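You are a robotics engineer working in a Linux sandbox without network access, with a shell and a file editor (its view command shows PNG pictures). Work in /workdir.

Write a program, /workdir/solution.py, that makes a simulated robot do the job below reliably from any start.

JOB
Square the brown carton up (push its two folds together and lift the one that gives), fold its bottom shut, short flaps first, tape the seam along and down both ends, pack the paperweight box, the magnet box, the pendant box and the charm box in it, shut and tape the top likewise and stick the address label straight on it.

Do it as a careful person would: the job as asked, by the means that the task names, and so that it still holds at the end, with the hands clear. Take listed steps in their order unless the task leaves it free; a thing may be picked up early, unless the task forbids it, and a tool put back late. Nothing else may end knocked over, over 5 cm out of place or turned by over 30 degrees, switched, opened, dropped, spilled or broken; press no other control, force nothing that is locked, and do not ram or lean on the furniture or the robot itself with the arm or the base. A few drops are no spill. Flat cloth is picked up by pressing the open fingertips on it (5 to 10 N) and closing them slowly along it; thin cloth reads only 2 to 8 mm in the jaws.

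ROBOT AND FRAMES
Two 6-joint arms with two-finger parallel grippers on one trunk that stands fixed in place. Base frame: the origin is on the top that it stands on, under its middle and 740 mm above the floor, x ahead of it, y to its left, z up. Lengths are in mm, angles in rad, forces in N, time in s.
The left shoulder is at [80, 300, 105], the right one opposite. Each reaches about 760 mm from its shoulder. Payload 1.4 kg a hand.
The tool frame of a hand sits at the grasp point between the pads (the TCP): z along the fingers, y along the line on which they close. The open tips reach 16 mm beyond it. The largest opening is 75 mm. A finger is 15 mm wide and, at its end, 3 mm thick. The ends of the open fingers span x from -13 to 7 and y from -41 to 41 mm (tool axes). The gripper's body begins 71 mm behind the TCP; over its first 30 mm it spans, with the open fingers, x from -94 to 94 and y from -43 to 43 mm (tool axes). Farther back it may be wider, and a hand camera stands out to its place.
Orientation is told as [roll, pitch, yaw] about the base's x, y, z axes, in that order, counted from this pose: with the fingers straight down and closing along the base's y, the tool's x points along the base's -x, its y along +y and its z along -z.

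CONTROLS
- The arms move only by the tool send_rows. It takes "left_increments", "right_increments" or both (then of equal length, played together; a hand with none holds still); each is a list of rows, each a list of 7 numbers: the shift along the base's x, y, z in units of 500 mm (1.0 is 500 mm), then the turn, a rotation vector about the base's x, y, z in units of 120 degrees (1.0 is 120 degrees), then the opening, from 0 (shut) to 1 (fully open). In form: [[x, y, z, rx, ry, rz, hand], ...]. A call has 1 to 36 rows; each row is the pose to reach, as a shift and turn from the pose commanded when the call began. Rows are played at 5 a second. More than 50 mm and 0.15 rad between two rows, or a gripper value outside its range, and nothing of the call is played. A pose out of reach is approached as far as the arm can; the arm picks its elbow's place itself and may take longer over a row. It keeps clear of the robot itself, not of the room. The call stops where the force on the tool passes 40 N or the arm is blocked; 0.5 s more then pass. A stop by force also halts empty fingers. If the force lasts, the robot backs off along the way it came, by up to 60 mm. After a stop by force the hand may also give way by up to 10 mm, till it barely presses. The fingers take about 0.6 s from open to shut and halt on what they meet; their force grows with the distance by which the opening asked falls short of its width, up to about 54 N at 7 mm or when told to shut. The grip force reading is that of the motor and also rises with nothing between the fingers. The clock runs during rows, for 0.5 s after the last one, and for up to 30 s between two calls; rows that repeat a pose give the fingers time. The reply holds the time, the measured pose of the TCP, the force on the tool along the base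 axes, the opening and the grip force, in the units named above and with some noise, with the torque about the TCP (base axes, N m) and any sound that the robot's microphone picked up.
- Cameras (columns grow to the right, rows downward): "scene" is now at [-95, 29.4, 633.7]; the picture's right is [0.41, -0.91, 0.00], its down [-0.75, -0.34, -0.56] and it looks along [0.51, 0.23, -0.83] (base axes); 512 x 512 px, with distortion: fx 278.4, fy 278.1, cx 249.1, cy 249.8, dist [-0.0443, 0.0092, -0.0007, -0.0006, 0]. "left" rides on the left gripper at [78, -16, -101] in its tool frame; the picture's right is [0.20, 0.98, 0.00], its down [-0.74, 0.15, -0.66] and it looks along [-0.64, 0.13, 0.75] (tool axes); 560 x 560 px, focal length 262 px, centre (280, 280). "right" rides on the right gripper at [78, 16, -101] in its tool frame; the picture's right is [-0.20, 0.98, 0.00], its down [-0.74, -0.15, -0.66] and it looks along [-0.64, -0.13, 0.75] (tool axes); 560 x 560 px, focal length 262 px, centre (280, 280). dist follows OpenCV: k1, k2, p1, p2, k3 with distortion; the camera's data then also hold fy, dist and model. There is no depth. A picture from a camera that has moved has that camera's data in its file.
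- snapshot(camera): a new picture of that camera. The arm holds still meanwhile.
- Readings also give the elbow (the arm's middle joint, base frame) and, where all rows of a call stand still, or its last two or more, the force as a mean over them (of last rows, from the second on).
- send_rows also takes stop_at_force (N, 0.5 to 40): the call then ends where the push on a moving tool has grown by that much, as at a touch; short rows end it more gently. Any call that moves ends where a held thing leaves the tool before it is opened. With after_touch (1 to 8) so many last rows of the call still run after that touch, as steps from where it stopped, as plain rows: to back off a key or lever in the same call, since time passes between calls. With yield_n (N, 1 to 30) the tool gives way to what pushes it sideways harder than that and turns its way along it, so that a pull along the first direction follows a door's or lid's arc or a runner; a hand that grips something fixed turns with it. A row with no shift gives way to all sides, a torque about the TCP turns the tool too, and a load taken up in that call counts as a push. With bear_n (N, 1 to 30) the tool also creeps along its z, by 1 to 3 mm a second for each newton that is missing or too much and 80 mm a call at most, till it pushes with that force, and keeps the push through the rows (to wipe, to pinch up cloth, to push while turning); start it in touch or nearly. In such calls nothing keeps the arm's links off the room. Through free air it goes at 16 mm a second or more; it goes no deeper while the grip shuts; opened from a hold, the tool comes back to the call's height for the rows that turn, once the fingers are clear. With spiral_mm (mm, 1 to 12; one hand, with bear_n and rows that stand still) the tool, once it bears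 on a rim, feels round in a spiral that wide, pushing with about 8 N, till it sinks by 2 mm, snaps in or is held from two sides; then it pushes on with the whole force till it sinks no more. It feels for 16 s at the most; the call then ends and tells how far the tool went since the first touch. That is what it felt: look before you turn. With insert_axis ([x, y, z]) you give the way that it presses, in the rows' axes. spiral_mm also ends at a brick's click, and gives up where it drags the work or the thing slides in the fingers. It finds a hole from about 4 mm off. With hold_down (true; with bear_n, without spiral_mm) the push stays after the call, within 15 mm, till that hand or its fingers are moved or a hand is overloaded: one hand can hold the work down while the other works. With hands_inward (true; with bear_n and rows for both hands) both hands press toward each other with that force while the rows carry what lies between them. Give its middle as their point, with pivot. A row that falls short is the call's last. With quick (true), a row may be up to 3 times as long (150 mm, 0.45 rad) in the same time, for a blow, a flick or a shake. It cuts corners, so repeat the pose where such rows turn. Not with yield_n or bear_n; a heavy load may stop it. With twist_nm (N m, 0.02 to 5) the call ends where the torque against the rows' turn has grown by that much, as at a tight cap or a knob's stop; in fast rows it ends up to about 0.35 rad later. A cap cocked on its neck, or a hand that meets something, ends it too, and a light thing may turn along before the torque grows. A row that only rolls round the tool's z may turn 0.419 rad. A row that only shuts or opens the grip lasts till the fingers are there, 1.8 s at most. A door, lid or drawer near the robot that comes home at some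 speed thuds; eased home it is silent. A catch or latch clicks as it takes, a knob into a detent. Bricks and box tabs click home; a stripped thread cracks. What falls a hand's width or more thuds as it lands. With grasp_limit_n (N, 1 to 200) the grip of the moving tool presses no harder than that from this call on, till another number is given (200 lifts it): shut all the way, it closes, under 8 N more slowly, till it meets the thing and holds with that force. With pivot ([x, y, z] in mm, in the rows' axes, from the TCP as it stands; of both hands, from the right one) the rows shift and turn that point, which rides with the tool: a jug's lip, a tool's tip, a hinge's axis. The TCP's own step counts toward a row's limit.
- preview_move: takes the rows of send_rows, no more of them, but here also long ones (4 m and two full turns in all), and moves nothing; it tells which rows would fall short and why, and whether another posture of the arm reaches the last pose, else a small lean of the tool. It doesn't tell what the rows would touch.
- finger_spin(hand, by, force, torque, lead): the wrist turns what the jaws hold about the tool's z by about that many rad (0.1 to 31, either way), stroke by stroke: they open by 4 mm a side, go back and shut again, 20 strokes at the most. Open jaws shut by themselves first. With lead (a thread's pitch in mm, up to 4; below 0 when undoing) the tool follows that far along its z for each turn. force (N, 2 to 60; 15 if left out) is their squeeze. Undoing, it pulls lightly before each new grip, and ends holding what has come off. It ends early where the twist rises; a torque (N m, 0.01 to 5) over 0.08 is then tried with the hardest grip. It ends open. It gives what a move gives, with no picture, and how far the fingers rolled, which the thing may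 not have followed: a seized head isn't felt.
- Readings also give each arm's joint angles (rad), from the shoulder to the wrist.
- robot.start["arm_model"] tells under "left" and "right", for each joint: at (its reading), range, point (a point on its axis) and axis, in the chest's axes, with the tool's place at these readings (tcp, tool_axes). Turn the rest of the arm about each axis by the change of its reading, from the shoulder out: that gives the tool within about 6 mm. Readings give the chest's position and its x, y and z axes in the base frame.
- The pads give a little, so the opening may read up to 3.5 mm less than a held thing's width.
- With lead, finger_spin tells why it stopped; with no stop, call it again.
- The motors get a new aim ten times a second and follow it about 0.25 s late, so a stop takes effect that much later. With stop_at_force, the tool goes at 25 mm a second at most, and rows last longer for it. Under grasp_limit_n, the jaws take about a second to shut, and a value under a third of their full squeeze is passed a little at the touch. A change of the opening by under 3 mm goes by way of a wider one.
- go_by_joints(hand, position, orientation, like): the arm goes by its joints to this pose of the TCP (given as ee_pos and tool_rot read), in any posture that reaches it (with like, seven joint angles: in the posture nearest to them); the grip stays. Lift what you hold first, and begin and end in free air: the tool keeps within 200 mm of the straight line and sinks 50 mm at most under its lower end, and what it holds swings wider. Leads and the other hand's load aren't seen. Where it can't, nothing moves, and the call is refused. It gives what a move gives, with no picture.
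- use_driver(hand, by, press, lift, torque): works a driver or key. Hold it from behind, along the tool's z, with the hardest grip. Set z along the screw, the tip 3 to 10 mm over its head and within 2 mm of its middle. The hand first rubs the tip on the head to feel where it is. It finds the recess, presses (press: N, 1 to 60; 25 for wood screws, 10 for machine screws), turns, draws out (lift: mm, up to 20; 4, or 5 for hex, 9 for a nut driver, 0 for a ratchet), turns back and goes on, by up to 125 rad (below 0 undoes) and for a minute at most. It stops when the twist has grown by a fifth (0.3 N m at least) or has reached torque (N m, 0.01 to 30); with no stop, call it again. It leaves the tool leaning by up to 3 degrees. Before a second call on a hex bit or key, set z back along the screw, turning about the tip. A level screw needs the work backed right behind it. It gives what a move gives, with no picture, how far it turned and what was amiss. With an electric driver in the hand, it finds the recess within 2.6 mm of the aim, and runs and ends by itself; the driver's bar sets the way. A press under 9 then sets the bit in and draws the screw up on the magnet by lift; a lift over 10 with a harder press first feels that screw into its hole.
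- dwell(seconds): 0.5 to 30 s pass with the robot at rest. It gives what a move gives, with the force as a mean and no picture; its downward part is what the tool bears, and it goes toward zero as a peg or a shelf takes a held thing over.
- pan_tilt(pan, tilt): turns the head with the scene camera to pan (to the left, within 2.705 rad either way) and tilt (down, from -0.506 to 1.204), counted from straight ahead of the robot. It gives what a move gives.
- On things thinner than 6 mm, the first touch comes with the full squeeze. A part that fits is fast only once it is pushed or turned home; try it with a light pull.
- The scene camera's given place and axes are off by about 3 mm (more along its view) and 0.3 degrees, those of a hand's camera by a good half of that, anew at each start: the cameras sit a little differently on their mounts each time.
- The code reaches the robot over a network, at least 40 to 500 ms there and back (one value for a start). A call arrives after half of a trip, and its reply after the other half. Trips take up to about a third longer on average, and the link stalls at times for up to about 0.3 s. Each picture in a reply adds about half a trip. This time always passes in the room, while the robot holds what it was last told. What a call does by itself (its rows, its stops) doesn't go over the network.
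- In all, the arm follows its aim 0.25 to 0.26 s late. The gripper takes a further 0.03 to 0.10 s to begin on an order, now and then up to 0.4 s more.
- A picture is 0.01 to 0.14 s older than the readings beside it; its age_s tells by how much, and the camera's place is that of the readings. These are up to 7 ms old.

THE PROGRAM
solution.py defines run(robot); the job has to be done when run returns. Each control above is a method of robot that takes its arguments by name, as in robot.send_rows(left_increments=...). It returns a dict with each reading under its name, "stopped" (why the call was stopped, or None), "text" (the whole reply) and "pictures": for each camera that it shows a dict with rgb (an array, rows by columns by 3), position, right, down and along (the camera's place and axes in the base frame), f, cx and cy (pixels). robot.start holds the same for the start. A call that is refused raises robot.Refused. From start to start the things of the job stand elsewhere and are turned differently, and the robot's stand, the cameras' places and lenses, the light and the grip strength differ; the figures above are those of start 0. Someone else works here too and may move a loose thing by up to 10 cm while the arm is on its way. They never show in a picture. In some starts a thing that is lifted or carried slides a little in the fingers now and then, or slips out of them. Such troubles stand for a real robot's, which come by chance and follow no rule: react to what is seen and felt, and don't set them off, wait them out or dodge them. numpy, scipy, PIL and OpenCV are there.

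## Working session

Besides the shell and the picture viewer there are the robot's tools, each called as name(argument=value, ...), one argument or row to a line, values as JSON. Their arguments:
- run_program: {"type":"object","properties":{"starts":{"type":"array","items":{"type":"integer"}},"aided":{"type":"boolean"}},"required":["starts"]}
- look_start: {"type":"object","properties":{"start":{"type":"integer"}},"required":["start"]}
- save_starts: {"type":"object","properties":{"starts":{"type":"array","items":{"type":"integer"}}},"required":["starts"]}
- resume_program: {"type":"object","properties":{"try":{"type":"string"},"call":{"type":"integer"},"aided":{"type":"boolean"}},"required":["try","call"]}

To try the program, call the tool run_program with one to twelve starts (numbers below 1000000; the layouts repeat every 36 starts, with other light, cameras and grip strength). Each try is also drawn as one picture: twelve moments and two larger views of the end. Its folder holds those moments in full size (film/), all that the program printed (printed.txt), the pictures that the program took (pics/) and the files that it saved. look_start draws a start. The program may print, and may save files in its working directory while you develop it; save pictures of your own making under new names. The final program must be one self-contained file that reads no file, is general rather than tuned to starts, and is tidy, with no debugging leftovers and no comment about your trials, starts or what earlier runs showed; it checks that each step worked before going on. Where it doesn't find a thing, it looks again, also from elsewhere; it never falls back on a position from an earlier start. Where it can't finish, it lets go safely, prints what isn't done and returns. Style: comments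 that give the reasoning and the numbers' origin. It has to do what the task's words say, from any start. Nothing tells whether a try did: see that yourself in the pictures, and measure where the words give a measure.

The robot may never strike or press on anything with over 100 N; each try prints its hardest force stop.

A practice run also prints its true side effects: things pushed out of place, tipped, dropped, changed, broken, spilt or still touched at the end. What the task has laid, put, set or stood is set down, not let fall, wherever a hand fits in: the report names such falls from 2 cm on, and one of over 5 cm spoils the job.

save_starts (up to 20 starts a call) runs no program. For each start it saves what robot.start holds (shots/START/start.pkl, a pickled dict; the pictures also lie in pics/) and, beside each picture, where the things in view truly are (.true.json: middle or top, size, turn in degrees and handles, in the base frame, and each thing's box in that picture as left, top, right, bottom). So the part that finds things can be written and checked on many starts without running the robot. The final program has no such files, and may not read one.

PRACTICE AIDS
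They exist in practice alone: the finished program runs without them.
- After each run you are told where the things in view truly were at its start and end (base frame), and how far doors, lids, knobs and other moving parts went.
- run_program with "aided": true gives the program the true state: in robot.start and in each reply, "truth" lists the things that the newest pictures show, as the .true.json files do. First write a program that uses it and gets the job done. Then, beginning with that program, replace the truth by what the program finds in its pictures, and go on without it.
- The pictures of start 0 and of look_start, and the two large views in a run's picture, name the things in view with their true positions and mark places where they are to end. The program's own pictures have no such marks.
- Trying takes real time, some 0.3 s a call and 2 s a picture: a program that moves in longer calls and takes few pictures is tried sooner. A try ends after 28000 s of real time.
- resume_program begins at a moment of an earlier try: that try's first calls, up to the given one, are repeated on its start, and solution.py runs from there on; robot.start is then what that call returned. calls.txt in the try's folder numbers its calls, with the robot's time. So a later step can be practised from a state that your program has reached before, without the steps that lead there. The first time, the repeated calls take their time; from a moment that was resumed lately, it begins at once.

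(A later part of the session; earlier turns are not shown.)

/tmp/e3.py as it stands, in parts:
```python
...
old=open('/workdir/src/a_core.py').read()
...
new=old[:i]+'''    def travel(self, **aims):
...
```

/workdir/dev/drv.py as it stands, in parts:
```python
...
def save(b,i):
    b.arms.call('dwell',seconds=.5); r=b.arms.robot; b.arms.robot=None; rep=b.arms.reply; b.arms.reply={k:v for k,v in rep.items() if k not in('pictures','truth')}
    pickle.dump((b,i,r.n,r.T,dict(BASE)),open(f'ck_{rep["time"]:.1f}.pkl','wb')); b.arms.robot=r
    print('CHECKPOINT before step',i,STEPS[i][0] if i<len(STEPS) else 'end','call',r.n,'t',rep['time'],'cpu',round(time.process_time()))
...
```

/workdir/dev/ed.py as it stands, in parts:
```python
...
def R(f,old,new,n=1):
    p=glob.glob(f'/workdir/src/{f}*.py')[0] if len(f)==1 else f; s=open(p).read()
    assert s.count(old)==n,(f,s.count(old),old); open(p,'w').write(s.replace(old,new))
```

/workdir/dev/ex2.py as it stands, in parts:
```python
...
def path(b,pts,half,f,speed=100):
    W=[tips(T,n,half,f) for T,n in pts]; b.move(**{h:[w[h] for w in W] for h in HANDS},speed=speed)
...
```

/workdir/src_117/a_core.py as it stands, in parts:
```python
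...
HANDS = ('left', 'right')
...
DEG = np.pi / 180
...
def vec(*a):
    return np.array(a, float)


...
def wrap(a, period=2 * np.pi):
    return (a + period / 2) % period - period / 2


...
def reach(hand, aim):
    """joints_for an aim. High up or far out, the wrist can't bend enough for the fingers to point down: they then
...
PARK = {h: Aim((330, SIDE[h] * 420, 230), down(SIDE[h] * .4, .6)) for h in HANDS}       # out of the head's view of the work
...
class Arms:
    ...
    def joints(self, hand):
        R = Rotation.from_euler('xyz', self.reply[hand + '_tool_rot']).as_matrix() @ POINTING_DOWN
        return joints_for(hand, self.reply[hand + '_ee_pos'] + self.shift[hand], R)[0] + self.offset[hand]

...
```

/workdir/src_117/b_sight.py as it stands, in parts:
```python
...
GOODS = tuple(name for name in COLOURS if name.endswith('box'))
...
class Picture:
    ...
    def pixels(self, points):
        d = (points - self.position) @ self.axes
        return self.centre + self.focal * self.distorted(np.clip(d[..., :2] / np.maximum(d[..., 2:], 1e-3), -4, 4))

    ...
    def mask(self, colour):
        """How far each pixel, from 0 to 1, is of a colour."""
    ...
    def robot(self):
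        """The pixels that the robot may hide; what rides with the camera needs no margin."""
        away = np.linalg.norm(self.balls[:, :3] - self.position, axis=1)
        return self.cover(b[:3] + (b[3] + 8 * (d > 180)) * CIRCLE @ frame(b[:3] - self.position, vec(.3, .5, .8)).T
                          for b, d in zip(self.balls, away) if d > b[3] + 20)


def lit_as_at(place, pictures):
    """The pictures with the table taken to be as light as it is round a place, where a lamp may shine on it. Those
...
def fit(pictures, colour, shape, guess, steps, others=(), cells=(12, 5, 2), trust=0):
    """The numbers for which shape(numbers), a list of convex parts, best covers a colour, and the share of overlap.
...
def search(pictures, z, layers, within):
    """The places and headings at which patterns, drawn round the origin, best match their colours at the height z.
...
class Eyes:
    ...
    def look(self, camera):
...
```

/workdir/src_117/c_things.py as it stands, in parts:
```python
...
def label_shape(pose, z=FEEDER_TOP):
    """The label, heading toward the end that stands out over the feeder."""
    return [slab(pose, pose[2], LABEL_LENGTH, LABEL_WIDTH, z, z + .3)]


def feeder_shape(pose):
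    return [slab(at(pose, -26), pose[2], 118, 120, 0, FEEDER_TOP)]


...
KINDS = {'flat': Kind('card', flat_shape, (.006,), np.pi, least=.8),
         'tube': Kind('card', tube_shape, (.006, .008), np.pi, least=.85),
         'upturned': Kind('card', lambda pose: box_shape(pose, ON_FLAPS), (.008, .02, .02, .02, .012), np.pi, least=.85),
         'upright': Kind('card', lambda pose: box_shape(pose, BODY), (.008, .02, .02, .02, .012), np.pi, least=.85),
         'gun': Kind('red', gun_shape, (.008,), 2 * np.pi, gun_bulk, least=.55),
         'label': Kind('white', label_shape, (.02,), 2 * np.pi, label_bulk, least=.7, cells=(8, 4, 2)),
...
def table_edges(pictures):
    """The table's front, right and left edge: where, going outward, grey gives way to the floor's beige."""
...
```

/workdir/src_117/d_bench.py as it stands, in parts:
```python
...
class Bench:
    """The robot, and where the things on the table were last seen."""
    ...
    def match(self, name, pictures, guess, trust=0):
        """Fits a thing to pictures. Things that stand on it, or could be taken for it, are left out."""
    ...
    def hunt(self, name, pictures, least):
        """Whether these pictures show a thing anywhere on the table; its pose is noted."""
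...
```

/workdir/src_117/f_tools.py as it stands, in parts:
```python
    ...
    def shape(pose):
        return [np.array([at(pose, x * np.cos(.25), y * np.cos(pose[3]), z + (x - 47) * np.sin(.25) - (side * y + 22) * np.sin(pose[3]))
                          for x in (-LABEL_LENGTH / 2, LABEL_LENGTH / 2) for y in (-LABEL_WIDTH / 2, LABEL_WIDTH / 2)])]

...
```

View /workdir/pics/m2.png

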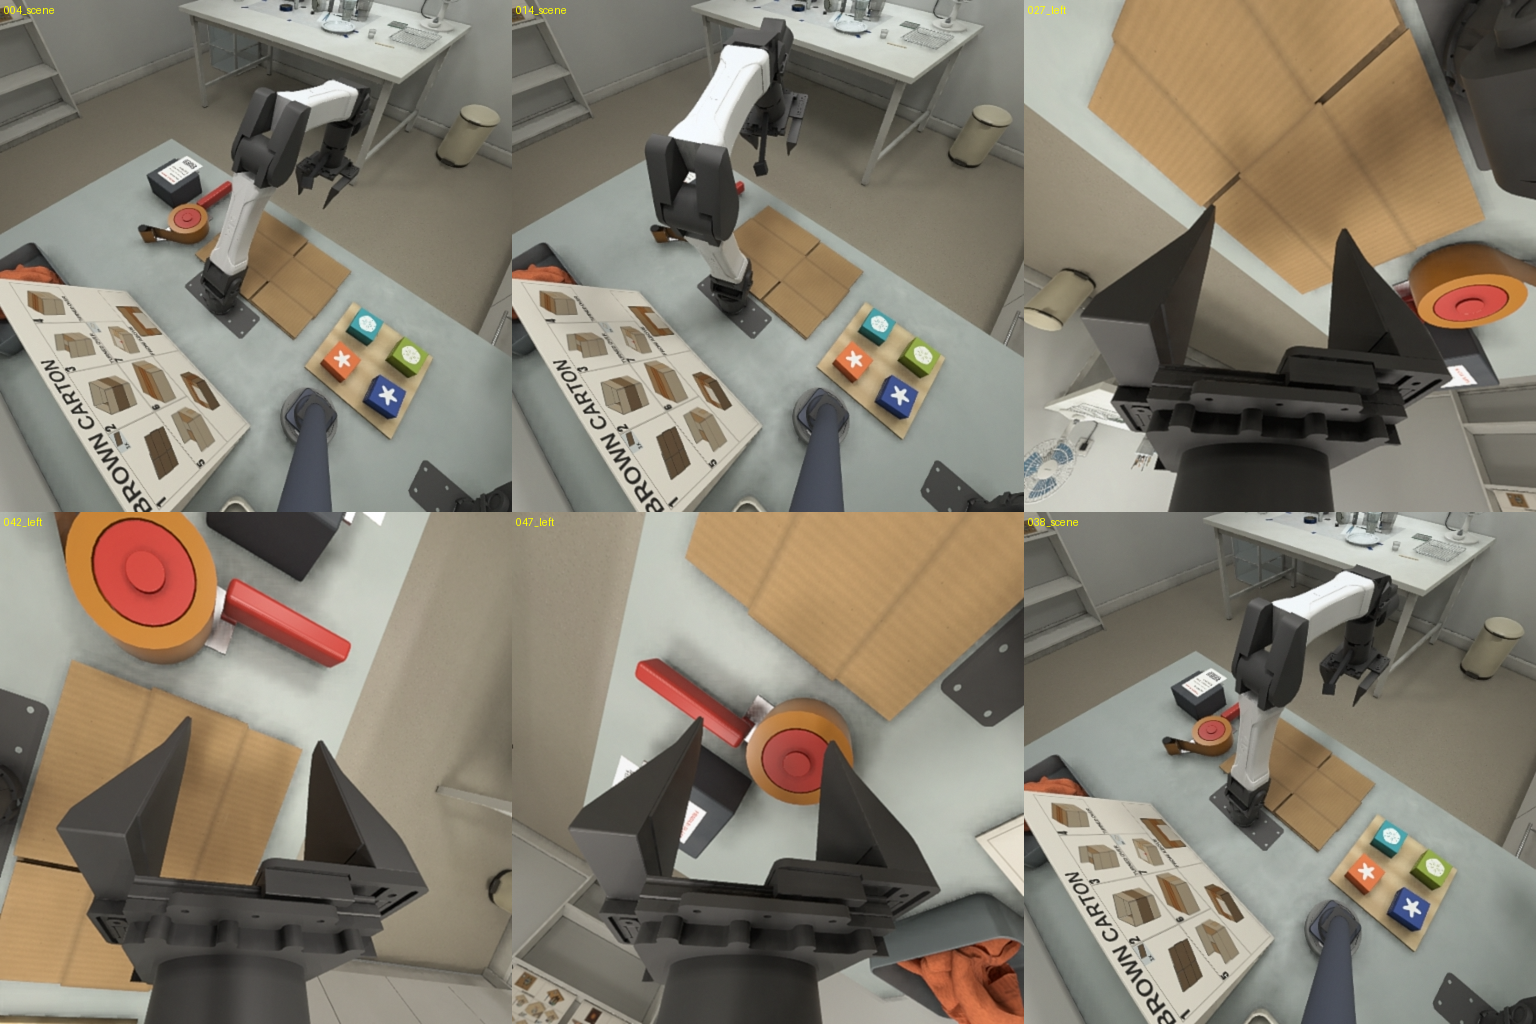

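View /workdir/pics/m.png

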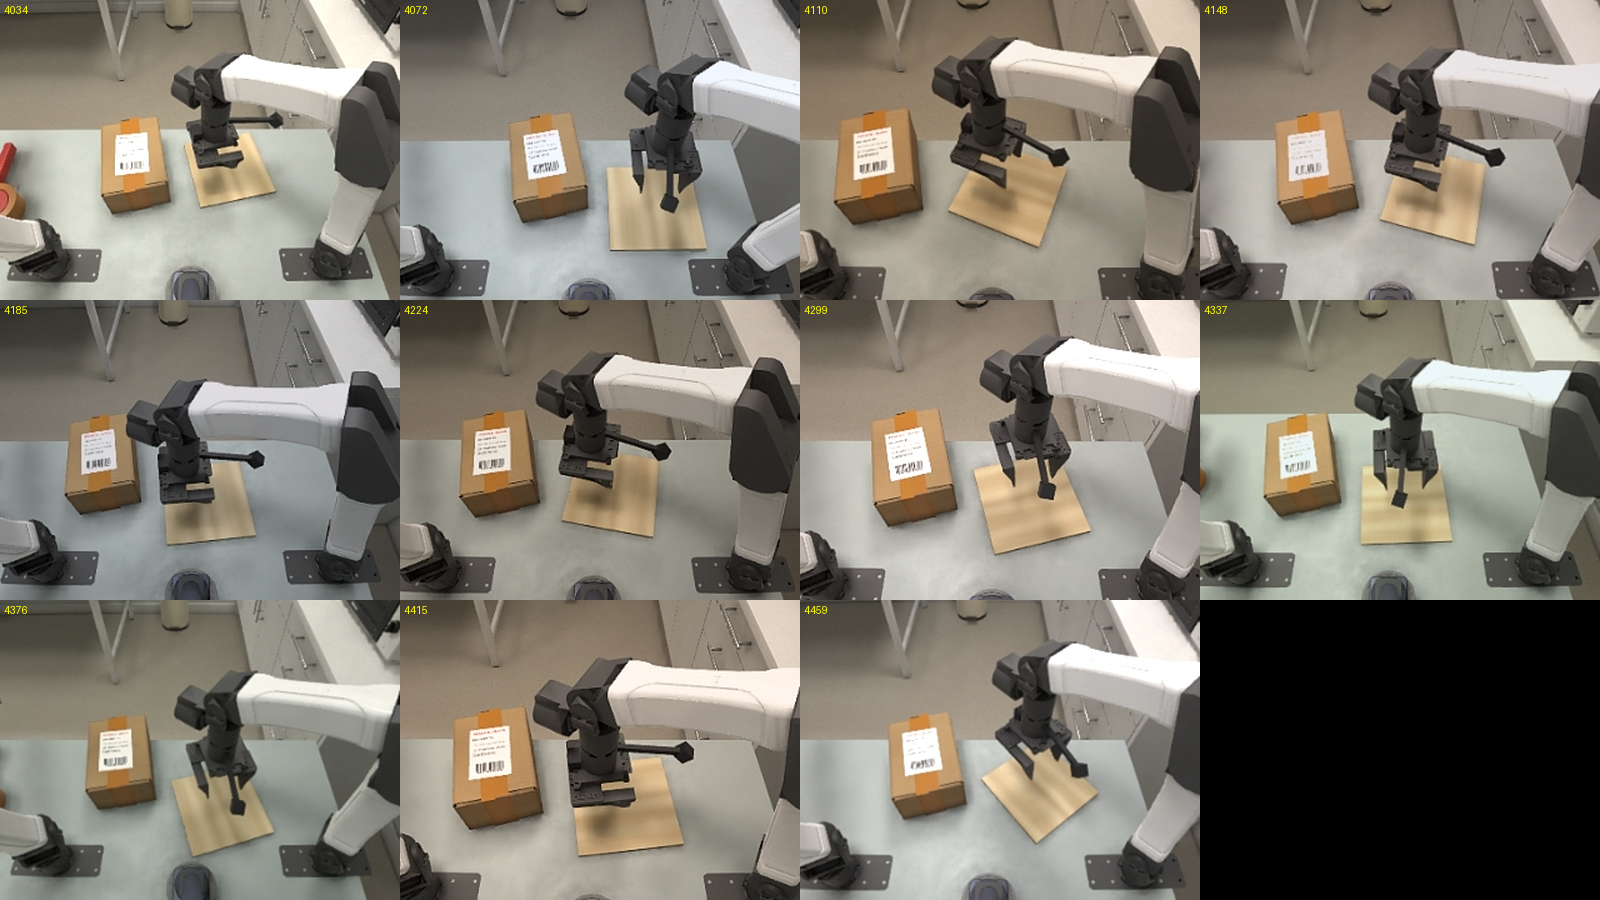

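```bash
cd /workdir && cat dev/off.py; cat dev/lc.sh; cat dev/ed.py; sed -n 1,40p dev/hx.py; ls shots | wc -l; nproc; grep -n "class Arms" -A62 src/a_core.py
```

```text
"""replay saved pictures of a run offline"""
import sys; sys.path.insert(0,'/workdir/dev')
import dv; from dv import *
import json
from PIL import Image
def data(p):
    d=json.load(open(p+'.json')); d['rgb']=np.array(Image.open(p+'.png').convert('RGB')); return d
class R0:
    class Refused(Exception): pass
    def __init__(s,d):
        s.start=pickle.load(open('/workdir/shots/34/start.pkl','rb'))
        s.d=d
    def snapshot(s,camera): return {'pictures':{camera:data(s.next)}}
d='/workdir/runs/112_start2446/pics/'
r=R0(d); b=Bench(r); b.arms.table=(400,-365,920)
Q={h:b.arms.joints(h) for h in HANDS}; b.arms.joints=lambda h:Q[h]
def setq(h,f):
    P=Picture(h,data(f),None); R=P.axes@b.eyes.mount[h][1].T; Q[h]=joints_for(h,P.position-R@b.eyes.mount[h][0],R)[0]
pics={}
for f in sorted(glob.glob(d+'*.png')):
    f=f[:-4]; n,c=os.path.basename(f).split('_')
    if n=='139':
        setq('left',d+'140_left'); setq('right',d+'141_right')
        for h in HANDS: b.arms.aim[h].gap=0
    if int(n)>141: break
    if c!='scene': setq(c,f)
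    r.next=f; pics[n+c[0]]=b.eyes.look(c)
b.note('gun',vec(212,504,170*DEG)); b.note('carton',vec(180,310,173*DEG))
for S in (['139s'],['140l'],['141r'],['139s','140l'],['139s','141r'],['139s','140l','141r']):
    p,o=b.match('carton',[pics[s] for s in S],b.pose['carton'],1); print(S,p.round(2),round(o,2))
Image.fromarray(np.hstack([cv2.resize((pics[s].mask('card')*200+pics[s].robot()*55).astype(np.uint8),(400,400)) for s in ('139s','140l','141r')])).save('/workdir/pics/m.png')
for s in ('139s','140l','141r'): print(np.exp(pics[s].table))
print('--- calibrated')
for h in HANDS: setq(h,d+'000_'+h); b.arms.home[h]=Q[h].copy()
P=[p for k,p in pics.items() if 0<int(k[:3])<89]
print(len(P),[ (k,list(landmarks(p))) for k,p in pics.items() if 0<int(k[:3])<89 and k[3]=='r'])
b.eyes.adjust(P)
for h in HANDS: print(h,(b.arms.offset[h]/DEG).round(1),b.arms.shift[h].round(1),b.eyes.error[h].round(3))
print(b.eyes.error['scene'].round(3))
for s in ('139s','140l','141r'): b.eyes.place(pics[s])
for S in (['139s'],['140l'],['141r'],['139s','140l'],['139s','141r'],['139s','140l','141r']):
    p,o=b.match('carton',[pics[s] for s in S],b.pose['carton'],1); print(S,p.round(3),round(o,2))
#!/bin/bash
# lc.sh RUN START FROMCALL TOCALL : log lines by call number
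f=$(ls -d /workdir/runs/$(printf %03d $1)_start$2)/log.txt
awk -v a=$3 -v b=$4 '$1 ~ /^[0-9]+$/{s=$1} $1==">>"{s=$2} s>=a&&s<=b' $f | cut -c1-${W:-170}
"""tiny exact-replace helper: from ed import *; R(file, old, new)"""
import glob
def R(f,old,new,n=1):
    p=glob.glob(f'/workdir/src/{f}*.py')[0] if len(f)==1 else f; s=open(p).read()
    assert s.count(old)==n,(f,s.count(old),old); open(p,'w').write(s.replace(old,new))
"""harness for the full program: records pictures with truth, checkpoints"""
from dv import *
import dv
from PIL import Image
def record():
    look=Eyes.look
    def f(self,camera):
        p=look(self,camera); r=self.arms.robot
        d={k:v for k,v in p.__dict__.items() if k!='log'}; d.update(truth=dict(r.fresh),all=dict(r.T),n=r.n,tag=[x.name for x in traceback.extract_stack()[:-1] if '/src/' in x.filename],tool={h:chain(h,self.arms.joints(h))[:2] for h in HANDS})
        pickle.dump(d,open('looks.pkl','ab')); return p
    Eyes.look=f
def rundirs(run): return sorted(glob.glob(f'/workdir/runs/{int(run):03d}_*'),key=lambda d:int(d.split('start')[-1]))
def looks(d,sel=None):
    out=[]; F=[f for f in sorted(glob.glob(d+'/pics/*.png'),key=lambda f:int(os.path.basename(f).split('_')[0])) if not os.path.basename(f).startswith('000')]
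    with open(d+'/looks.pkl','rb') as fh:
        for i,f in enumerate(F):
            try: m=pickle.load(fh)
            except EOFError: break
            assert m['camera'] in f,(f,m['camera'])
            if sel and not sel(m): continue
            p=Picture.__new__(Picture); p.__dict__.update(m); p.file=f; p.i=i; p.rgb=np.array(Image.open(f).convert('RGB'))
            p.log=np.log(cv2.GaussianBlur(p.rgb.astype(np.float32),(0,0),.6)+4); out.append(p)
    return out
def outline(p,parts,col=(0,255,0),im=None,z=1):
    im=cv2.resize(p.rgb,None,fx=z,fy=z,interpolation=cv2.INTER_CUBIC) if im is None else im
    for part in parts: cv2.polylines(im,[cv2.convexHull(((p.pixels(part)*z-.5)*16).astype(np.int32))],True,col,1,cv2.LINE_AA,4)
    return im
def sheet(ims,cols=4,size=400,out='/workdir/pics/m.png',names=None):
    ims=[cv2.resize(a,(size,int(size*a.shape[0]/a.shape[1])),interpolation=cv2.INTER_AREA if a.shape[1]>size else cv2.INTER_CUBIC) for a in ims]; h=max(a.shape[0] for a in ims); cols=min(cols,len(ims))
    S=np.zeros((h*((len(ims)+cols-1)//cols),size*cols,3),np.uint8)
    for i,a in enumerate(ims):
        if names: cv2.putText(a,str(names[i]),(3,14),0,.5,(255,0,255),1)
        S[i//cols*h:i//cols*h+a.shape[0],i%cols*size:i%cols*size+size]=a
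    Image.fromarray(S).save(out)
100
2
216:class Arms:
217-    """Moves both arms. The joints are springs of known stiffness, so a force is had by commanding the joints
218-    beyond the pose by torque / stiffness, and a surface is felt by how far the tool stays behind. All angles kept
219-    here are true ones: the reading plus that joint's offset."""
220-
221-    def __init__(self, robot):
222-        self.robot, self.reply = robot, robot.start
223-        BASE.update(NOMINAL_BASE)
224-        self.offset = {h: np.zeros(6) for h in HANDS}
225-        self.shift = {h: np.zeros(3) for h in HANDS}
226-        self.home = {h: self.joints(h) for h in HANDS}
227-        self.sent = dict(self.home)
228-        self.aim = {h: Aim(self.point(h), self.axes(h), 75.) for h in HANDS}
229-        self.load = dict.fromkeys(HANDS)            # weight of a held tool and where in the tool frame it acts
230-        self.held = dict.fromkeys(HANDS, NO_BALLS)      # balls that cover what the hand holds
231-        self.blocks = {}
232-        self.table = 360, -360, 360                 # its front, right and left edge: at least so much, since the arms stand on it
233-        self.margin = 25                            # the clearance that is sought where there is a choice of poses
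234-        self.sounds = []
235-        self.chance = np.random.default_rng(0)
236-
237-    def call(self, name, **arguments):
238-        self.reply = getattr(self.robot, name)(**arguments)
239-        for line in self.reply['text'].split('\n'):
240-            if line.startswith('heard:'):
241-                self.sounds += line[6:].replace(',', ' ').split()
242-        return self.reply
243-
244-    def heard(self):
245-        """The sounds since this was last asked."""
246-        sounds, self.sounds = self.sounds, []
247-        return sounds
248-
249-    def joints(self, hand):
250-        R = Rotation.from_euler('xyz', self.reply[hand + '_tool_rot']).as_matrix() @ POINTING_DOWN
251-        return joints_for(hand, self.reply[hand + '_ee_pos'] + self.shift[hand], R)[0] + self.offset[hand]
252-
253-    def axes(self, hand):
254-        return chain(hand, self.joints(hand))[1]
255-
256-    def point(self, hand, at=TIP):
257-        p, R = chain(hand, self.joints(hand))[:2]
258-        return p + R @ at
259-
260-    def gap(self, hand):
261-        return self.reply[hand + '_gripper_width']
262-
263-    def force(self, hand):
264-        return np.array(self.reply[hand + '_ft_force'])
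265-
266-    def set_offset(self, hand, offset, shift):
267-        self.shift[hand], BASE[hand] = shift, NOMINAL_BASE[hand] + shift
268-        self.sent[hand] = self.sent[hand] + offset - self.offset[hand]
269-        self.offset[hand] = offset
270-        self.aim[hand] = Aim(*chain(hand, self.sent[hand])[:2], self.aim[hand].gap, at=0 * X)
271-
272-    def command(self, hand, aim):
273-        q, margin = reach(hand, aim)
274-        if margin < -0.1:
275-            raise Trouble(f'the {hand} hand cannot reach {aim.p.round()}')
276-        torque = torques(hand, q, aim.push, aim.at)
277-        if self.load[hand]:
278-            torque = torque + torques(hand, q, self.load[hand][0] * UP, self.load[hand][1])
```

```bash
cd /workdir && cat dev/dv.py | head -30; cat > dev/lab.py <<'E'
"""replay the first six head pictures of runs offline, and hunt the label"""
import sys; sys.path.insert(0,'/workdir/dev')
import os; os.environ['OMP_NUM_THREADS']='1'
import dv; from dv import *
import json
from PIL import Image
START=pickle.load(open('/workdir/shots/34/start.pkl','rb'))
def data(p):
    d=json.load(open(p+'.json')); d['rgb']=np.array(Image.open(p+'.png').convert('RGB')); return d
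class R0:
    class Refused(Exception): pass
    start=START
    def snapshot(s,camera): return {'pictures':{camera:data(s.next)}}
def load(d):
    r=R0(); b=Bench(r); Q={h:b.arms.joints(h) for h in HANDS}; b.arms.joints=lambda h:Q[h]
    F=sorted(glob.glob(d+'/pics/*_scene.png'),key=lambda f:int(os.path.basename(f).split('_')[0]))[1:7]; P=[]
    for i,f in enumerate(F):
        if i==3:
            for h in HANDS: Q[h]=reach(h,PARK[h])[0]
        r.next=f[:-4]; P.append(b.eyes.look('scene'))
    b.arms.table=table_edges(P)
    return b,P
def probe(b,P):
    kind=KINDS['label']; front,right,left=b.arms.table; o=vec(0,0,0); parts=kind.shape(o); out=[]
    for g in search(P,75.3,[('white',parts,[]),('dark',feeder_shape(o),parts)],(0,front,right,left)):
        pose,ov=b.match('label',P,g)
        _,fe=fit(lit_as_at(pose,P),'dark',feeder_shape,pose,(0,0,0),label_shape(pose),(5,),1)
        out.append(f'{g[:2].round()} {g[2]/DEG:.0f} -> {pose[:2].round()} {pose[2]/DEG:.0f} ov {ov:.2f} fe {fe:.2f}')
    return out
if __name__=='__main__':
    b,P=load('/workdir/runs/118_start4262'); print(b.arms.table,[np.exp(p.table).round() for p in P]); print(*probe(b,P),sep='\n')
    L=lit_as_at(vec(258,675,0),P); ims=[]
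    for p,q in ((P[1],L[1]),(P[4],L[4])):
        u=p.pixels(vec(258,675,75)).astype(int); w=np.s_[u[1]-40:u[1]+40,u[0]-40:u[0]+40]
        rgb=np.clip(np.exp(p.log)-4,0,255).astype(np.uint8)
        row=[rgb]+[np.dstack([m*255,m*255,np.maximum(m*255,p.robot()*120)]).astype(np.uint8) for m in (p.mask('white'),q.mask('white'),q.mask('dark'))]
        ims.append(np.hstack([cv2.resize(a[w],(400,400),interpolation=cv2.INTER_NEAREST) for a in row])); print(np.exp(q.table))
    Image.fromarray(np.vstack(ims)).save('/workdir/pics/m.png')
E
time python dev/lab.py
```

```text
"""dev harness: loads src/*.py into this namespace; checkpoints, truth"""
import glob,pickle,sys,os,time,traceback
for _f in sorted(glob.glob('/workdir/src/[a-z]_*.py')): exec(compile(open(_f).read(),_f,'exec'),globals())
np.set_printoptions(precision=1,suppress=True,linewidth=220)
class Spy:
    def __init__(s,robot,n=0,T=None):
        s._r=robot; s.start=robot.start; s.Refused=robot.Refused; s.n=n; s.T=T or {}; s.fresh={}; s.note(robot.start)
    def note(s,r):
        if r.get('pictures') or r is s.start:
            s.fresh={t['name'].replace('brown carton ',''):t for t in r.get('truth',[]) or []}; s.T.update(s.fresh)
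    def __getattr__(s,name):
        def f(**kw):
            r=getattr(s._r,name)(**kw); s.n+=1; s.note(r)
            ex=[l for l in r['text'].split('\n') if l and not l.startswith(('time','left_','right_','chest','head pan','left joints','right joints','stops so')) and 'changed by as much' not in l and name!='snapshot']
            if ex: print('  >>',s.n,' | '.join(ex)[:300])
            return r
        return f
def begin(robot,cls,resume=None):
    sys.stdout=open('log.txt','w',buffering=1)
    if resume:
        d=glob.glob(f'/workdir/runs/{int(resume[0]):03d}_*')[0]
        st=pickle.load(open(f'{d}/ck_{resume[1]}.pkl','rb'))
        spy=Spy(robot,st.pop('_n'),st.pop('_T')); b=cls.__new__(cls); b.__dict__.update(dict(offset={h:np.zeros(6) for h in HANDS},held=dict.fromkeys(HANDS,np.zeros((0,4))),blocks={},shift={h:np.zeros(3) for h in HANDS})); b.__dict__.update(st); b.robot=spy; BASE.update({h:NOMINAL_BASE[h]+b.shift[h] for h in HANDS})
    else: b=cls(Spy(robot))
    return b
def ck(b,name):
    d={k:v for k,v in b.__dict__.items() if k!='robot' and not callable(v)}; d['_n']=b.robot.n; d['_T']=b.robot.T
    pickle.dump(d,open(f'ck_{name}.pkl','wb')); print('CHECKPOINT',name,'call',b.robot.n,'t',b.reply['time'])
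def show(b,*hs,tag=''):
    for h in hs or HANDS:
(np.int64(400), np.int64(-370), np.int64(925)) [array([159., 167., 160.], dtype=float32), array([159., 166., 159.], dtype=float32), array([158., 165., 158.], dtype=float32), array([158., 165., 158.], dtype=float32), array([157., 165., 158.], dtype=float32), array([157., 164., 157.], dtype=float32)]
[265. 675.] 0 -> [264. 678.] -0 ov 0.93 fe 0.59
[  90. -315.] 354 -> [  75. -315.] 339 ov 0.00 fe 0.49
[ 95. 335.] 48 -> [ 85. 316.] 46 ov 0.00 fe 0.63
[162.8 170.2 162.9]
[157.5 164.6 157.5]
real	0m2.471s
user	0m2.275s
sys	0m0.092s
```

View /workdir/pics/m.png

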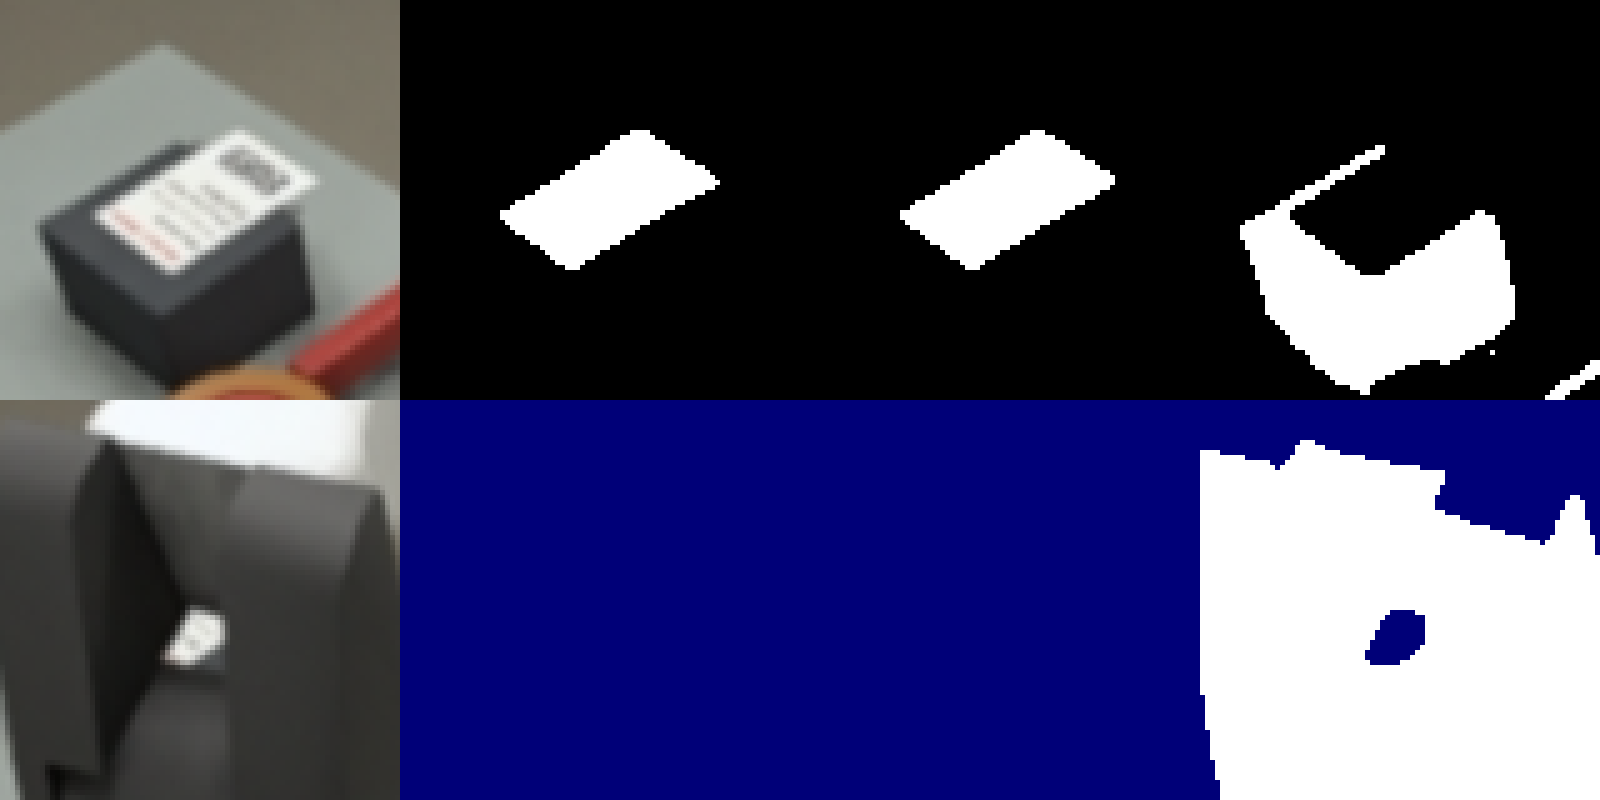

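```bash
cd /workdir && grep -n "'dark'" src/*.py; cat > dev/lab2.py <<'E'
from lab import *
from multiprocessing import Pool
def one(d):
    try:
        b,P=load(d)
    except Exception as e: return d,None
    kind=KINDS['label']; front,right,left=b.arms.table; o=vec(0,0,0); parts=kind.shape(o); out=[]
    for g in search(P,75.3,[('white',parts,[]),('dark',feeder_shape(o),parts)],(0,front,right,left)):
        pose,ov=b.match('label',P,g)
        _,fe=fit(lit_as_at(pose,P),'dark',feeder_shape,pose,(0,0,0),label_shape(pose),(5,),1)
        out.append((*pose[:2].round(),round(wrap(pose[2])/DEG),round(ov,2),round(fe,2)))
    return d,out
if __name__=='__main__':
    D={}
    for d in sorted(glob.glob('/workdir/runs/1[01]?_start*')+glob.glob('/workdir/runs/09?_start*')):
        if os.path.exists(d+'/pics/002_scene.png') and os.path.exists(d+'/pics/016_scene.png') and open(d+'/calls.txt').readline().split()[-1]=='pan_tilt': D[d.split('start')[1]]=d
    with Pool(2) as p: R=p.map(one,list(D.values()))
    pickle.dump(R,open(sys.argv[1],'wb')); print(len(R))
E
cd dev && time python lab2.py /tmp/old.pkl && python - <<'E'
from ed import *
R('b',"""        if colour == 'dark':
            return ((strength < .25) & (light < -.5)).astype(np.float32)""","""        if colour == 'dark':        # the feeder; the robot's joints and fingers are as dark
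            return ((strength < .25) & (light < -.5)).astype(np.float32) * (1 - self.robot())""")
E
python lab2.py /tmp/new.pkl && python - <<'E'
import pickle,numpy as np
O=pickle.load(open('/tmp/old.pkl','rb'));N=pickle.load(open('/tmp/new.pkl','rb'))
for (d,o),(_,n) in zip(O,N):
    if o: print(d.split('/')[-1],'old',[float(x) for x in o[0]],'new',[float(x) for x in n[0]],'| others',[(float(x[3]),float(x[4])) for x in n[1:]])
E
```

```text
src/b_sight.py:62:        if colour == 'dark':
src/d_bench.py:83:        layers = [(kind.colour, parts, [])] + [('dark', feeder_shape(origin), parts)] * (name == 'label')
src/d_bench.py:90:                _, feeder = fit(lit_as_at(pose, pictures), 'dark', feeder_shape, pose, (0, 0, 0), label_shape(pose), (5,), 1)
76
76
092_start110 old [315.0, 654.0, 30.0, 0.89, 0.74] new [315.0, 654.0, 30.0, 0.89, 0.9] | others [(0.89, 0.9), (0.0, 0.22)]
092_start148 old [259.0, 672.0, 0.0, 0.84, 0.69] new [259.0, 672.0, -1.0, 0.85, 0.81] | others [(0.0, 0.4), (0.84, 0.81)]
114_start16 old [309.0, 122.0, 0.0, 0.92, 0.87] new [309.0, 122.0, 0.0, 0.92, 0.87] | others [(0.92, 0.4), (0.92, 0.86)]
092_start190 old [335.0, 149.0, 15.0, 0.95, 0.86] new [335.0, 149.0, 15.0, 0.95, 0.86] | others [(0.95, 0.86), (0.95, 0.86)]
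092_start235 old [245.0, 585.0, -14.0, 0.92, 0.69] new [245.0, 585.0, -15.0, 0.92, 0.86] | others [(0.92, 0.43), (0.92, 0.85)]
092_start28 old [232.0, 626.0, -34.0, 0.83, 0.66] new [231.0, 627.0, -34.0, 0.83, 0.83] | others [(0.0, 0.21), (0.83, 0.42)]
092_start284 old [324.0, 148.0, 0.0, 0.87, 0.82] new [324.0, 148.0, 0.0, 0.87, 0.82] | others [(0.86, 0.81), (0.0, 0.33)]
092_start293 old [282.0, 686.0, -5.0, 0.91, 0.69] new [282.0, 686.0, -5.0, 0.9, 0.84] | others [(0.9, 0.84), (0.0, 0.29)]
092_start3 old [235.0, 293.0, -25.0, 0.83, 0.8] new [235.0, 293.0, -25.0, 0.83, 0.84] | others [(0.0, 0.44), (0.54, 0.1)]
092_start330 old [245.0, 698.0, -18.0, 0.91, 0.67] new [245.0, 698.0, -18.0, 0.91, 0.85] | others [(0.91, 0.38), (0.0, 0.3)]
092_start367 old [241.0, 691.0, -6.0, 0.88, 0.71] new [241.0, 691.0, -6.0, 0.88, 0.84] | others [(0.0, 0.3), (0.87, 0.83)]
092_start405 old [265.0, 710.0, 17.0, 0.83, 0.73] new [265.0, 710.0, 17.0, 0.83, 0.86] | others [(0.55, 0.06), (0.45, 0.11)]
105_start1030 old [329.0, 126.0, -5.0, 0.94, 0.84] new [329.0, 126.0, -5.0, 0.94, 0.84] | others [(0.94, 0.84), (0.0, 0.11)]
105_start618 old [249.0, 701.0, -19.0, 0.93, 0.67] new [249.0, 701.0, -19.0, 0.93, 0.87] | others [(0.93, 0.39), (0.0, 0.32)]
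105_start657 old [258.0, 708.0, 19.0, 0.81, 0.73] new [258.0, 708.0, 19.0, 0.81, 0.86] | others [(0.81, 0.47), (0.0, 0.37)]
105_start695 old [238.0, 710.0, -7.0, 0.78, 0.69] new [238.0, 710.0, -9.0, 0.77, 0.81] | others [(0.0, 0.26), (0.0, 0.27)]
105_start732 old [254.0, 667.0, -1.0, 0.79, 0.68] new [254.0, 667.0, -1.0, 0.79, 0.82] | others [(0.79, 0.82), (0.0, 0.44)]
105_start769 old [274.0, 316.0, 31.0, 0.86, 0.88] new [274.0, 316.0, 31.0, 0.86, 0.89] | others [(0.86, 0.47), (0.0, 0.3)]
105_start806 old [263.0, 675.0, 0.0, 0.92, 0.6] new [263.0, 675.0, 0.0, 0.92, 0.79] | others [(0.92, 0.79), (0.0, 0.43)]
105_start843 old [257.0, 682.0, 8.0, 0.88, 0.67] new [257.0, 682.0, 9.0, 0.88, 0.78] | others [(0.0, 0.2), (0.36, 0.06)]
105_start881 old [297.0, 679.0, -20.0, 0.93, 0.7] new [297.0, 679.0, -20.0, 0.93, 0.84] | others [(0.92, 0.38), (0.0, 0.39)]
105_start918 old [257.0, 691.0, 10.0, 0.9, 0.6] new [257.0, 691.0, 10.0, 0.9, 0.84] | others [(0.9, 0.39), (0.0, 0.4)]
105_start956 old [228.0, 690.0, -6.0, 0.92, 0.68] new [228.0, 690.0, -6.0, 0.92, 0.81] | others [(0.0, 0.27), (0.93, 0.81)]
105_start993 old [347.0, 684.0, -9.0, 0.91, 0.77] new [347.0, 684.0, -9.0, 0.91, 0.9] | others [(0.91, 0.9), (0.0, 0.36)]
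108_start1103 old [313.0, 704.0, 9.0, 0.9, 0.73] new [313.0, 704.0, 9.0, 0.9, 0.87] | others [(0.89, 0.49), (0.0, 0.35)]
108_start1140 old [300.0, 701.0, -6.0, 0.79, 0.72] new [301.0, 701.0, -7.0, 0.79, 0.84] | others [(0.0, 0.33), (0.0, 0.33)]
108_start1177 old [273.0, 693.0, 9.0, 0.91, 0.63] new [274.0, 693.0, 8.0, 0.91, 0.84] | others [(0.91, 0.41), (0.91, 0.85)]
108_start1214 old [260.0, 669.0, -2.0, 0.88, 0.64] new [260.0, 669.0, -3.0, 0.88, 0.79] | others [(0.88, 0.79), (0.0, 0.44)]
108_start1251 old [311.0, 692.0, 3.0, 0.83, 0.73] new [311.0, 692.0, 4.0, 0.83, 0.84] | others [(0.0, 0.3), (0.83, 0.85)]
108_start1288 old [229.0, 624.0, -32.0, 0.91, 0.64] new [229.0, 624.0, -32.0, 0.91, 0.82] | others [(0.0, 0.26), (0.9, 0.39)]
114_start1325 old [308.0, 128.0, 0.0, 0.94, 0.86] new [308.0, 128.0, 0.0, 0.94, 0.86] | others [(0.94, 0.86), (0.94, 0.86)]
108_start1362 old [192.0, 673.0, -1.0, 0.89, 0.71] new [192.0, 673.0, -1.0, 0.89, 0.82] | others [(0.88, 0.39), (0.0, 0.33)]
108_start1399 old [213.0, 698.0, 2.0, 0.8, 0.71] new [213.0, 698.0, 3.0, 0.8, 0.83] | others [(0.81, 0.83), (0.0, 0.34)]
108_start1437 old [217.0, 723.0, 18.0, 0.92, 0.7] new [217.0, 723.0, 18.0, 0.92, 0.85] | others [(0.92, 0.47), (0.0, 0.31)]
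108_start1475 old [254.0, 698.0, 10.0, 0.91, 0.62] new [254.0, 698.0, 10.0, 0.91, 0.83] | others [(0.91, 0.4), (0.92, 0.83)]
108_start1479 old [238.0, 287.0, -25.0, 0.94, 0.83] new [238.0, 287.0, -25.0, 0.94, 0.88] | others [(0.94, 0.36), (0.0, 0.41)]
112_start2016 old [319.0, 690.0, -9.0, 0.86, 0.71] new [319.0, 690.0, -9.0, 0.86, 0.85] | others [(0.86, 0.86), (0.0, 0.39)]
112_start2055 old [239.0, 284.0, -26.0, 0.95, 0.85] new [239.0, 284.0, -25.0, 0.95, 0.89] | others [(0.56, 0.06), (0.6, 0.06)]
112_start2093 old [285.0, 680.0, -7.0, 0.9, 0.72] new [285.0, 680.0, -6.0, 0.9, 0.86] | others [(0.0, 0.36), (0.9, 0.4)]
112_start2134 old [328.0, 147.0, 15.0, 0.92, 0.86] new [328.0, 147.0, 15.0, 0.92, 0.86] | others [(0.92, 0.41), (0.0, 0.1)]
112_start2171 old [236.0, 709.0, -8.0, 0.92, 0.61] new [236.0, 709.0, -8.0, 0.92, 0.82] | others [(0.92, 0.34), (0.0, 0.41)]
112_start2212 old [308.0, 126.0, 0.0, 0.91, 0.85] new [308.0, 126.0, 0.0, 0.91, 0.85] | others [(0.91, 0.37), (0.91, 0.85)]
112_start2251 old [244.0, 588.0, -14.0, 0.9, 0.68] new [244.0, 588.0, -14.0, 0.9, 0.84] | others [(0.9, 0.41), (0.0, 0.36)]
112_start2290 old [325.0, 131.0, -5.0, 0.9, 0.85] new [325.0, 131.0, -5.0, 0.9, 0.85] | others [(0.9, 0.85), (0.9, 0.85)]
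112_start2329 old [277.0, 688.0, 8.0, 0.92, 0.7] new [277.0, 688.0, 8.0, 0.92, 0.83] | others [(0.92, 0.42), (0.0, 0.29)]
112_start2367 old [309.0, 683.0, 2.0, 0.81, 0.74] new [309.0, 683.0, 2.0, 0.81, 0.88] | others [(0.8, 0.51), (0.0, 0.4)]
114_start2405 old [305.0, 123.0, 0.0, 0.9, 0.8] new [305.0, 123.0, 0.0, 0.9, 0.8] | others [(0.9, 0.37), (0.9, 0.8)]
114_start2446 old [234.0, 677.0, -16.0, 0.81, 0.66] new [234.0, 677.0, -16.0, 0.81, 0.84] | others [(0.81, 0.39), (0.0, 0.21)]
114_start10 old [331.0, 149.0, 15.0, 0.94, 0.85] new [331.0, 149.0, 15.0, 0.94, 0.85] | others [(0.94, 0.4), (0.94, 0.85)]
114_start13 old [280.0, 306.0, 31.0, 0.91, 0.82] new [280.0, 306.0, 31.0, 0.91, 0.83] | others [(0.91, 0.44), (0.0, 0.39)]
114_start22 old [325.0, 133.0, -5.0, 0.92, 0.86] new [325.0, 133.0, -5.0, 0.92, 0.86] | others [(0.92, 0.38), (0.92, 0.86)]
114_start32 old [321.0, 148.0, 0.0, 0.92, 0.86] new [321.0, 148.0, 0.0, 0.92, 0.86] | others [(0.92, 0.86), (0.0, 0.41)]
117_start3053 old [311.0, 129.0, 0.0, 0.95, 0.85] new [311.0, 129.0, 0.0, 0.95, 0.85] | others [(0.95, 0.39), (0.95, 0.85)]
117_start3094 old [232.0, 682.0, -16.0, 0.81, 0.67] new [232.0, 682.0, -16.0, 0.81, 0.87] | others [(0.81, 0.4), (0.0, 0.06)]
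117_start3128 old [325.0, 155.0, 0.0, 0.95, 0.83] new [325.0, 155.0, 0.0, 0.95, 0.83] | others [(0.95, 0.83), (0.26, 0.01)]
117_start3145 old [276.0, 317.0, 31.0, 0.93, 0.87] new [276.0, 317.0, 31.0, 0.93, 0.87] | others [(0.93, 0.49), (0.0, 0.35)]
117_start3184 old [312.0, 129.0, 0.0, 0.9, 0.84] new [312.0, 129.0, 0.0, 0.9, 0.84] | others [(0.9, 0.84), (0.9, 0.84)]
117_start3215 old [240.0, 699.0, -9.0, 0.81, 0.69] new [240.0, 699.0, -9.0, 0.8, 0.88] | others [(0.8, 0.42), (0.0, 0.35)]
117_start3268 old [224.0, 626.0, -32.0, 0.89, 0.65] new [224.0, 626.0, -31.0, 0.89, 0.86] | others [(0.0, 0.18), (0.89, 0.39)]
117_start3283 old [244.0, 694.0, -7.0, 0.91, 0.7] new [244.0, 694.0, -6.0, 0.91, 0.83] | others [(0.0, 0.31), (0.91, 0.39)]
117_start3331 old [247.0, 590.0, -14.0, 0.95, 0.68] new [247.0, 590.0, -14.0, 0.95, 0.82] | others [(0.95, 0.41), (0.0, 0.4)]
117_start3372 old [303.0, 706.0, -6.0, 0.85, 0.73] new [303.0, 705.0, -6.0, 0.88, 0.86] | others [(0.0, 0.37), (0.85, 0.86)]
117_start3385 old [280.0, 723.0, 38.0, 0.91, 0.72] new [280.0, 723.0, 38.0, 0.91, 0.85] | others [(0.9, 0.85), (0.0, 0.38)]
117_start3446 old [250.0, 676.0, 0.0, 0.88, 0.69] new [250.0, 676.0, 0.0, 0.88, 0.78] | others [(0.88, 0.78), (0.0, 0.38)]
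118_start4034 old [313.0, 665.0, 32.0, 0.89, 0.74] new [313.0, 665.0, 32.0, 0.89, 0.88] | others [(0.89, 0.88), (0.0, 0.2)]
118_start4072 old [254.0, 678.0, -1.0, 0.8, 0.72] new [255.0, 678.0, 0.0, 0.8, 0.83] | others [(0.0, 0.38), (0.0, 0.14)]
118_start4110 old [245.0, 689.0, -17.0, 0.9, 0.6] new [245.0, 689.0, -17.0, 0.9, 0.83] | others [(0.9, 0.35), (0.0, 0.43)]
118_start4148 old [304.0, 632.0, 0.0, 0.78, 0.76] new [304.0, 632.0, 0.0, 0.78, 0.89] | others [(0.0, 0.23), (0.78, 0.88)]
118_start4185 old [264.0, 703.0, 17.0, 0.93, 0.75] new [264.0, 703.0, 17.0, 0.93, 0.89] | others [(0.93, 0.46), (0.0, 0.35)]
118_start4224 old [258.0, 666.0, 0.0, 0.91, 0.7] new [258.0, 666.0, -1.0, 0.91, 0.83] | others [(0.91, 0.42), (0.0, 0.4)]
118_start4262 old [264.0, 678.0, 0.0, 0.93, 0.59] new [264.0, 678.0, 0.0, 0.93, 0.77] | others [(0.93, 0.77), (0.0, 0.41)]
118_start4299 old [252.0, 678.0, 10.0, 0.88, 0.69] new [252.0, 678.0, 10.0, 0.88, 0.86] | others [(0.88, 0.45), (0.0, 0.45)]
118_start4337 old [298.0, 694.0, -19.0, 0.9, 0.7] new [298.0, 694.0, -19.0, 0.9, 0.84] | others [(0.0, 0.33), (0.89, 0.84)]
118_start4376 old [224.0, 696.0, -5.0, 0.94, 0.69] new [224.0, 696.0, -5.0, 0.94, 0.8] | others [(0.94, 0.38), (0.0, 0.3)]
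118_start4415 old [307.0, 698.0, 10.0, 0.89, 0.69] new [307.0, 698.0, 10.0, 0.89, 0.86] | others [(0.89, 0.47), (0.0, 0.42)]
118_start4459 old [219.0, 719.0, 3.0, 0.83, 0.69] new [219.0, 719.0, 3.0, 0.83, 0.85] | others [(0.82, 0.44), (0.0, 0.3)]
real	1m7.501s
user	2m9.364s
sys	0m1.091s
```

```bash
cd /workdir/dev && cat > lab3.py <<'E'
from lab import *
from multiprocessing import Pool
def one(d):
    b,P=load(d); out={}
    for name in ('gun','label',*GOODS,'board','carton'):
        ok=b.hunt(name,P,b.kind(name).least)
        out[name]=round(b.match(name,P,b.pose[name])[1]-b.kind(name).least,2) if ok else -1
    return d,out
if __name__=='__main__':
    D=[d for d,o in pickle.load(open('/tmp/new.pkl','rb')) if o and int(d.split('start')[1])>600]
    with Pool(2) as p: R=p.map(one,D)
    for n in R[0][1]:
        v=sorted((o[n],d.split('start')[1]) for d,o in R); print(n,[(float(a),s) for a,s in v[:6]],'median',v[len(v)//2][0])
E
time python lab3.py; sed -n 125,135p ../src/c_things.py
```

```text
gun [(0.23, '2405'), (0.25, '2290'), (0.25, '3446'), (0.25, '769'), (0.26, '1251'), (0.26, '3184')] median 0.3
label [(0.08, '4148'), (0.09, '1140'), (0.09, '695'), (0.09, '732'), (0.1, '1399'), (0.1, '2367')] median 0.2
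paperweight box [(0.15, '2212'), (0.22, '3128'), (0.22, '3184'), (0.24, '3053'), (0.28, '1325'), (0.3, '2290')] median 0.35
magnet box [(0.05, '1251'), (0.33, '3446'), (0.34, '4034'), (0.35, '4224'), (0.36, '1103'), (0.36, '1479')] median 0.39
pendant box [(0.23, '769'), (0.26, '2405'), (0.33, '843'), (0.34, '3053'), (0.34, '3446'), (0.36, '1251')] median 0.41
charm box [(-1.0, '1479'), (-1.0, '2055'), (0.26, '3446'), (0.28, '1288'), (0.28, '4034'), (0.29, '1251')] median 0.33
board [(-1.0, '1479'), (-1.0, '2055'), (0.24, '3385'), (0.24, '3446'), (0.25, '2446'), (0.27, '2405')] median 0.33
carton [(0.15, '769'), (0.16, '1251'), (0.16, '1399'), (0.16, '1475'), (0.16, '2367'), (0.16, '2405')] median 0.17
                if p.sample(known, points).min() > .99:
                    profile = p.sample(light, points).mean(0)
                    depth[k] = max(depth[k], min(profile[:6].mean(), profile[-6:].mean()) - profile.min())
    return 1 if depth[0] >= depth[1] else -1
real	2m34.404s
user	4m55.043s
sys	0m0.775s
```

```bash
cd /workdir && python - <<'E'
import glob,os,json,cv2,numpy as np
from PIL import Image, ImageDraw
d='runs/118_start4376'
F=sorted(glob.glob(d+'/pics/*_right.png'),key=lambda f:int(os.path.basename(f).split('_')[0]))
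F=[f for f in F if 280<int(os.path.basename(f).split('_')[0])<460]
print([os.path.basename(f) for f in F])
W=Image.new('RGB',(1600,800))
for k,f in enumerate(F[:8]):
    im=Image.open(f).convert('RGB').resize((400,400))
    ImageDraw.Draw(im).text((4,4),os.path.basename(f),fill=(255,255,0)); W.paste(im,(400*(k%4),400*(k//4)))
W.save('pics/m2.png')
E
```

```text
['306_right.png', '311_right.png', '329_right.png', '334_right.png', '353_right.png', '358_right.png', '375_right.png', '380_right.png', '396_right.png', '401_right.png']
```

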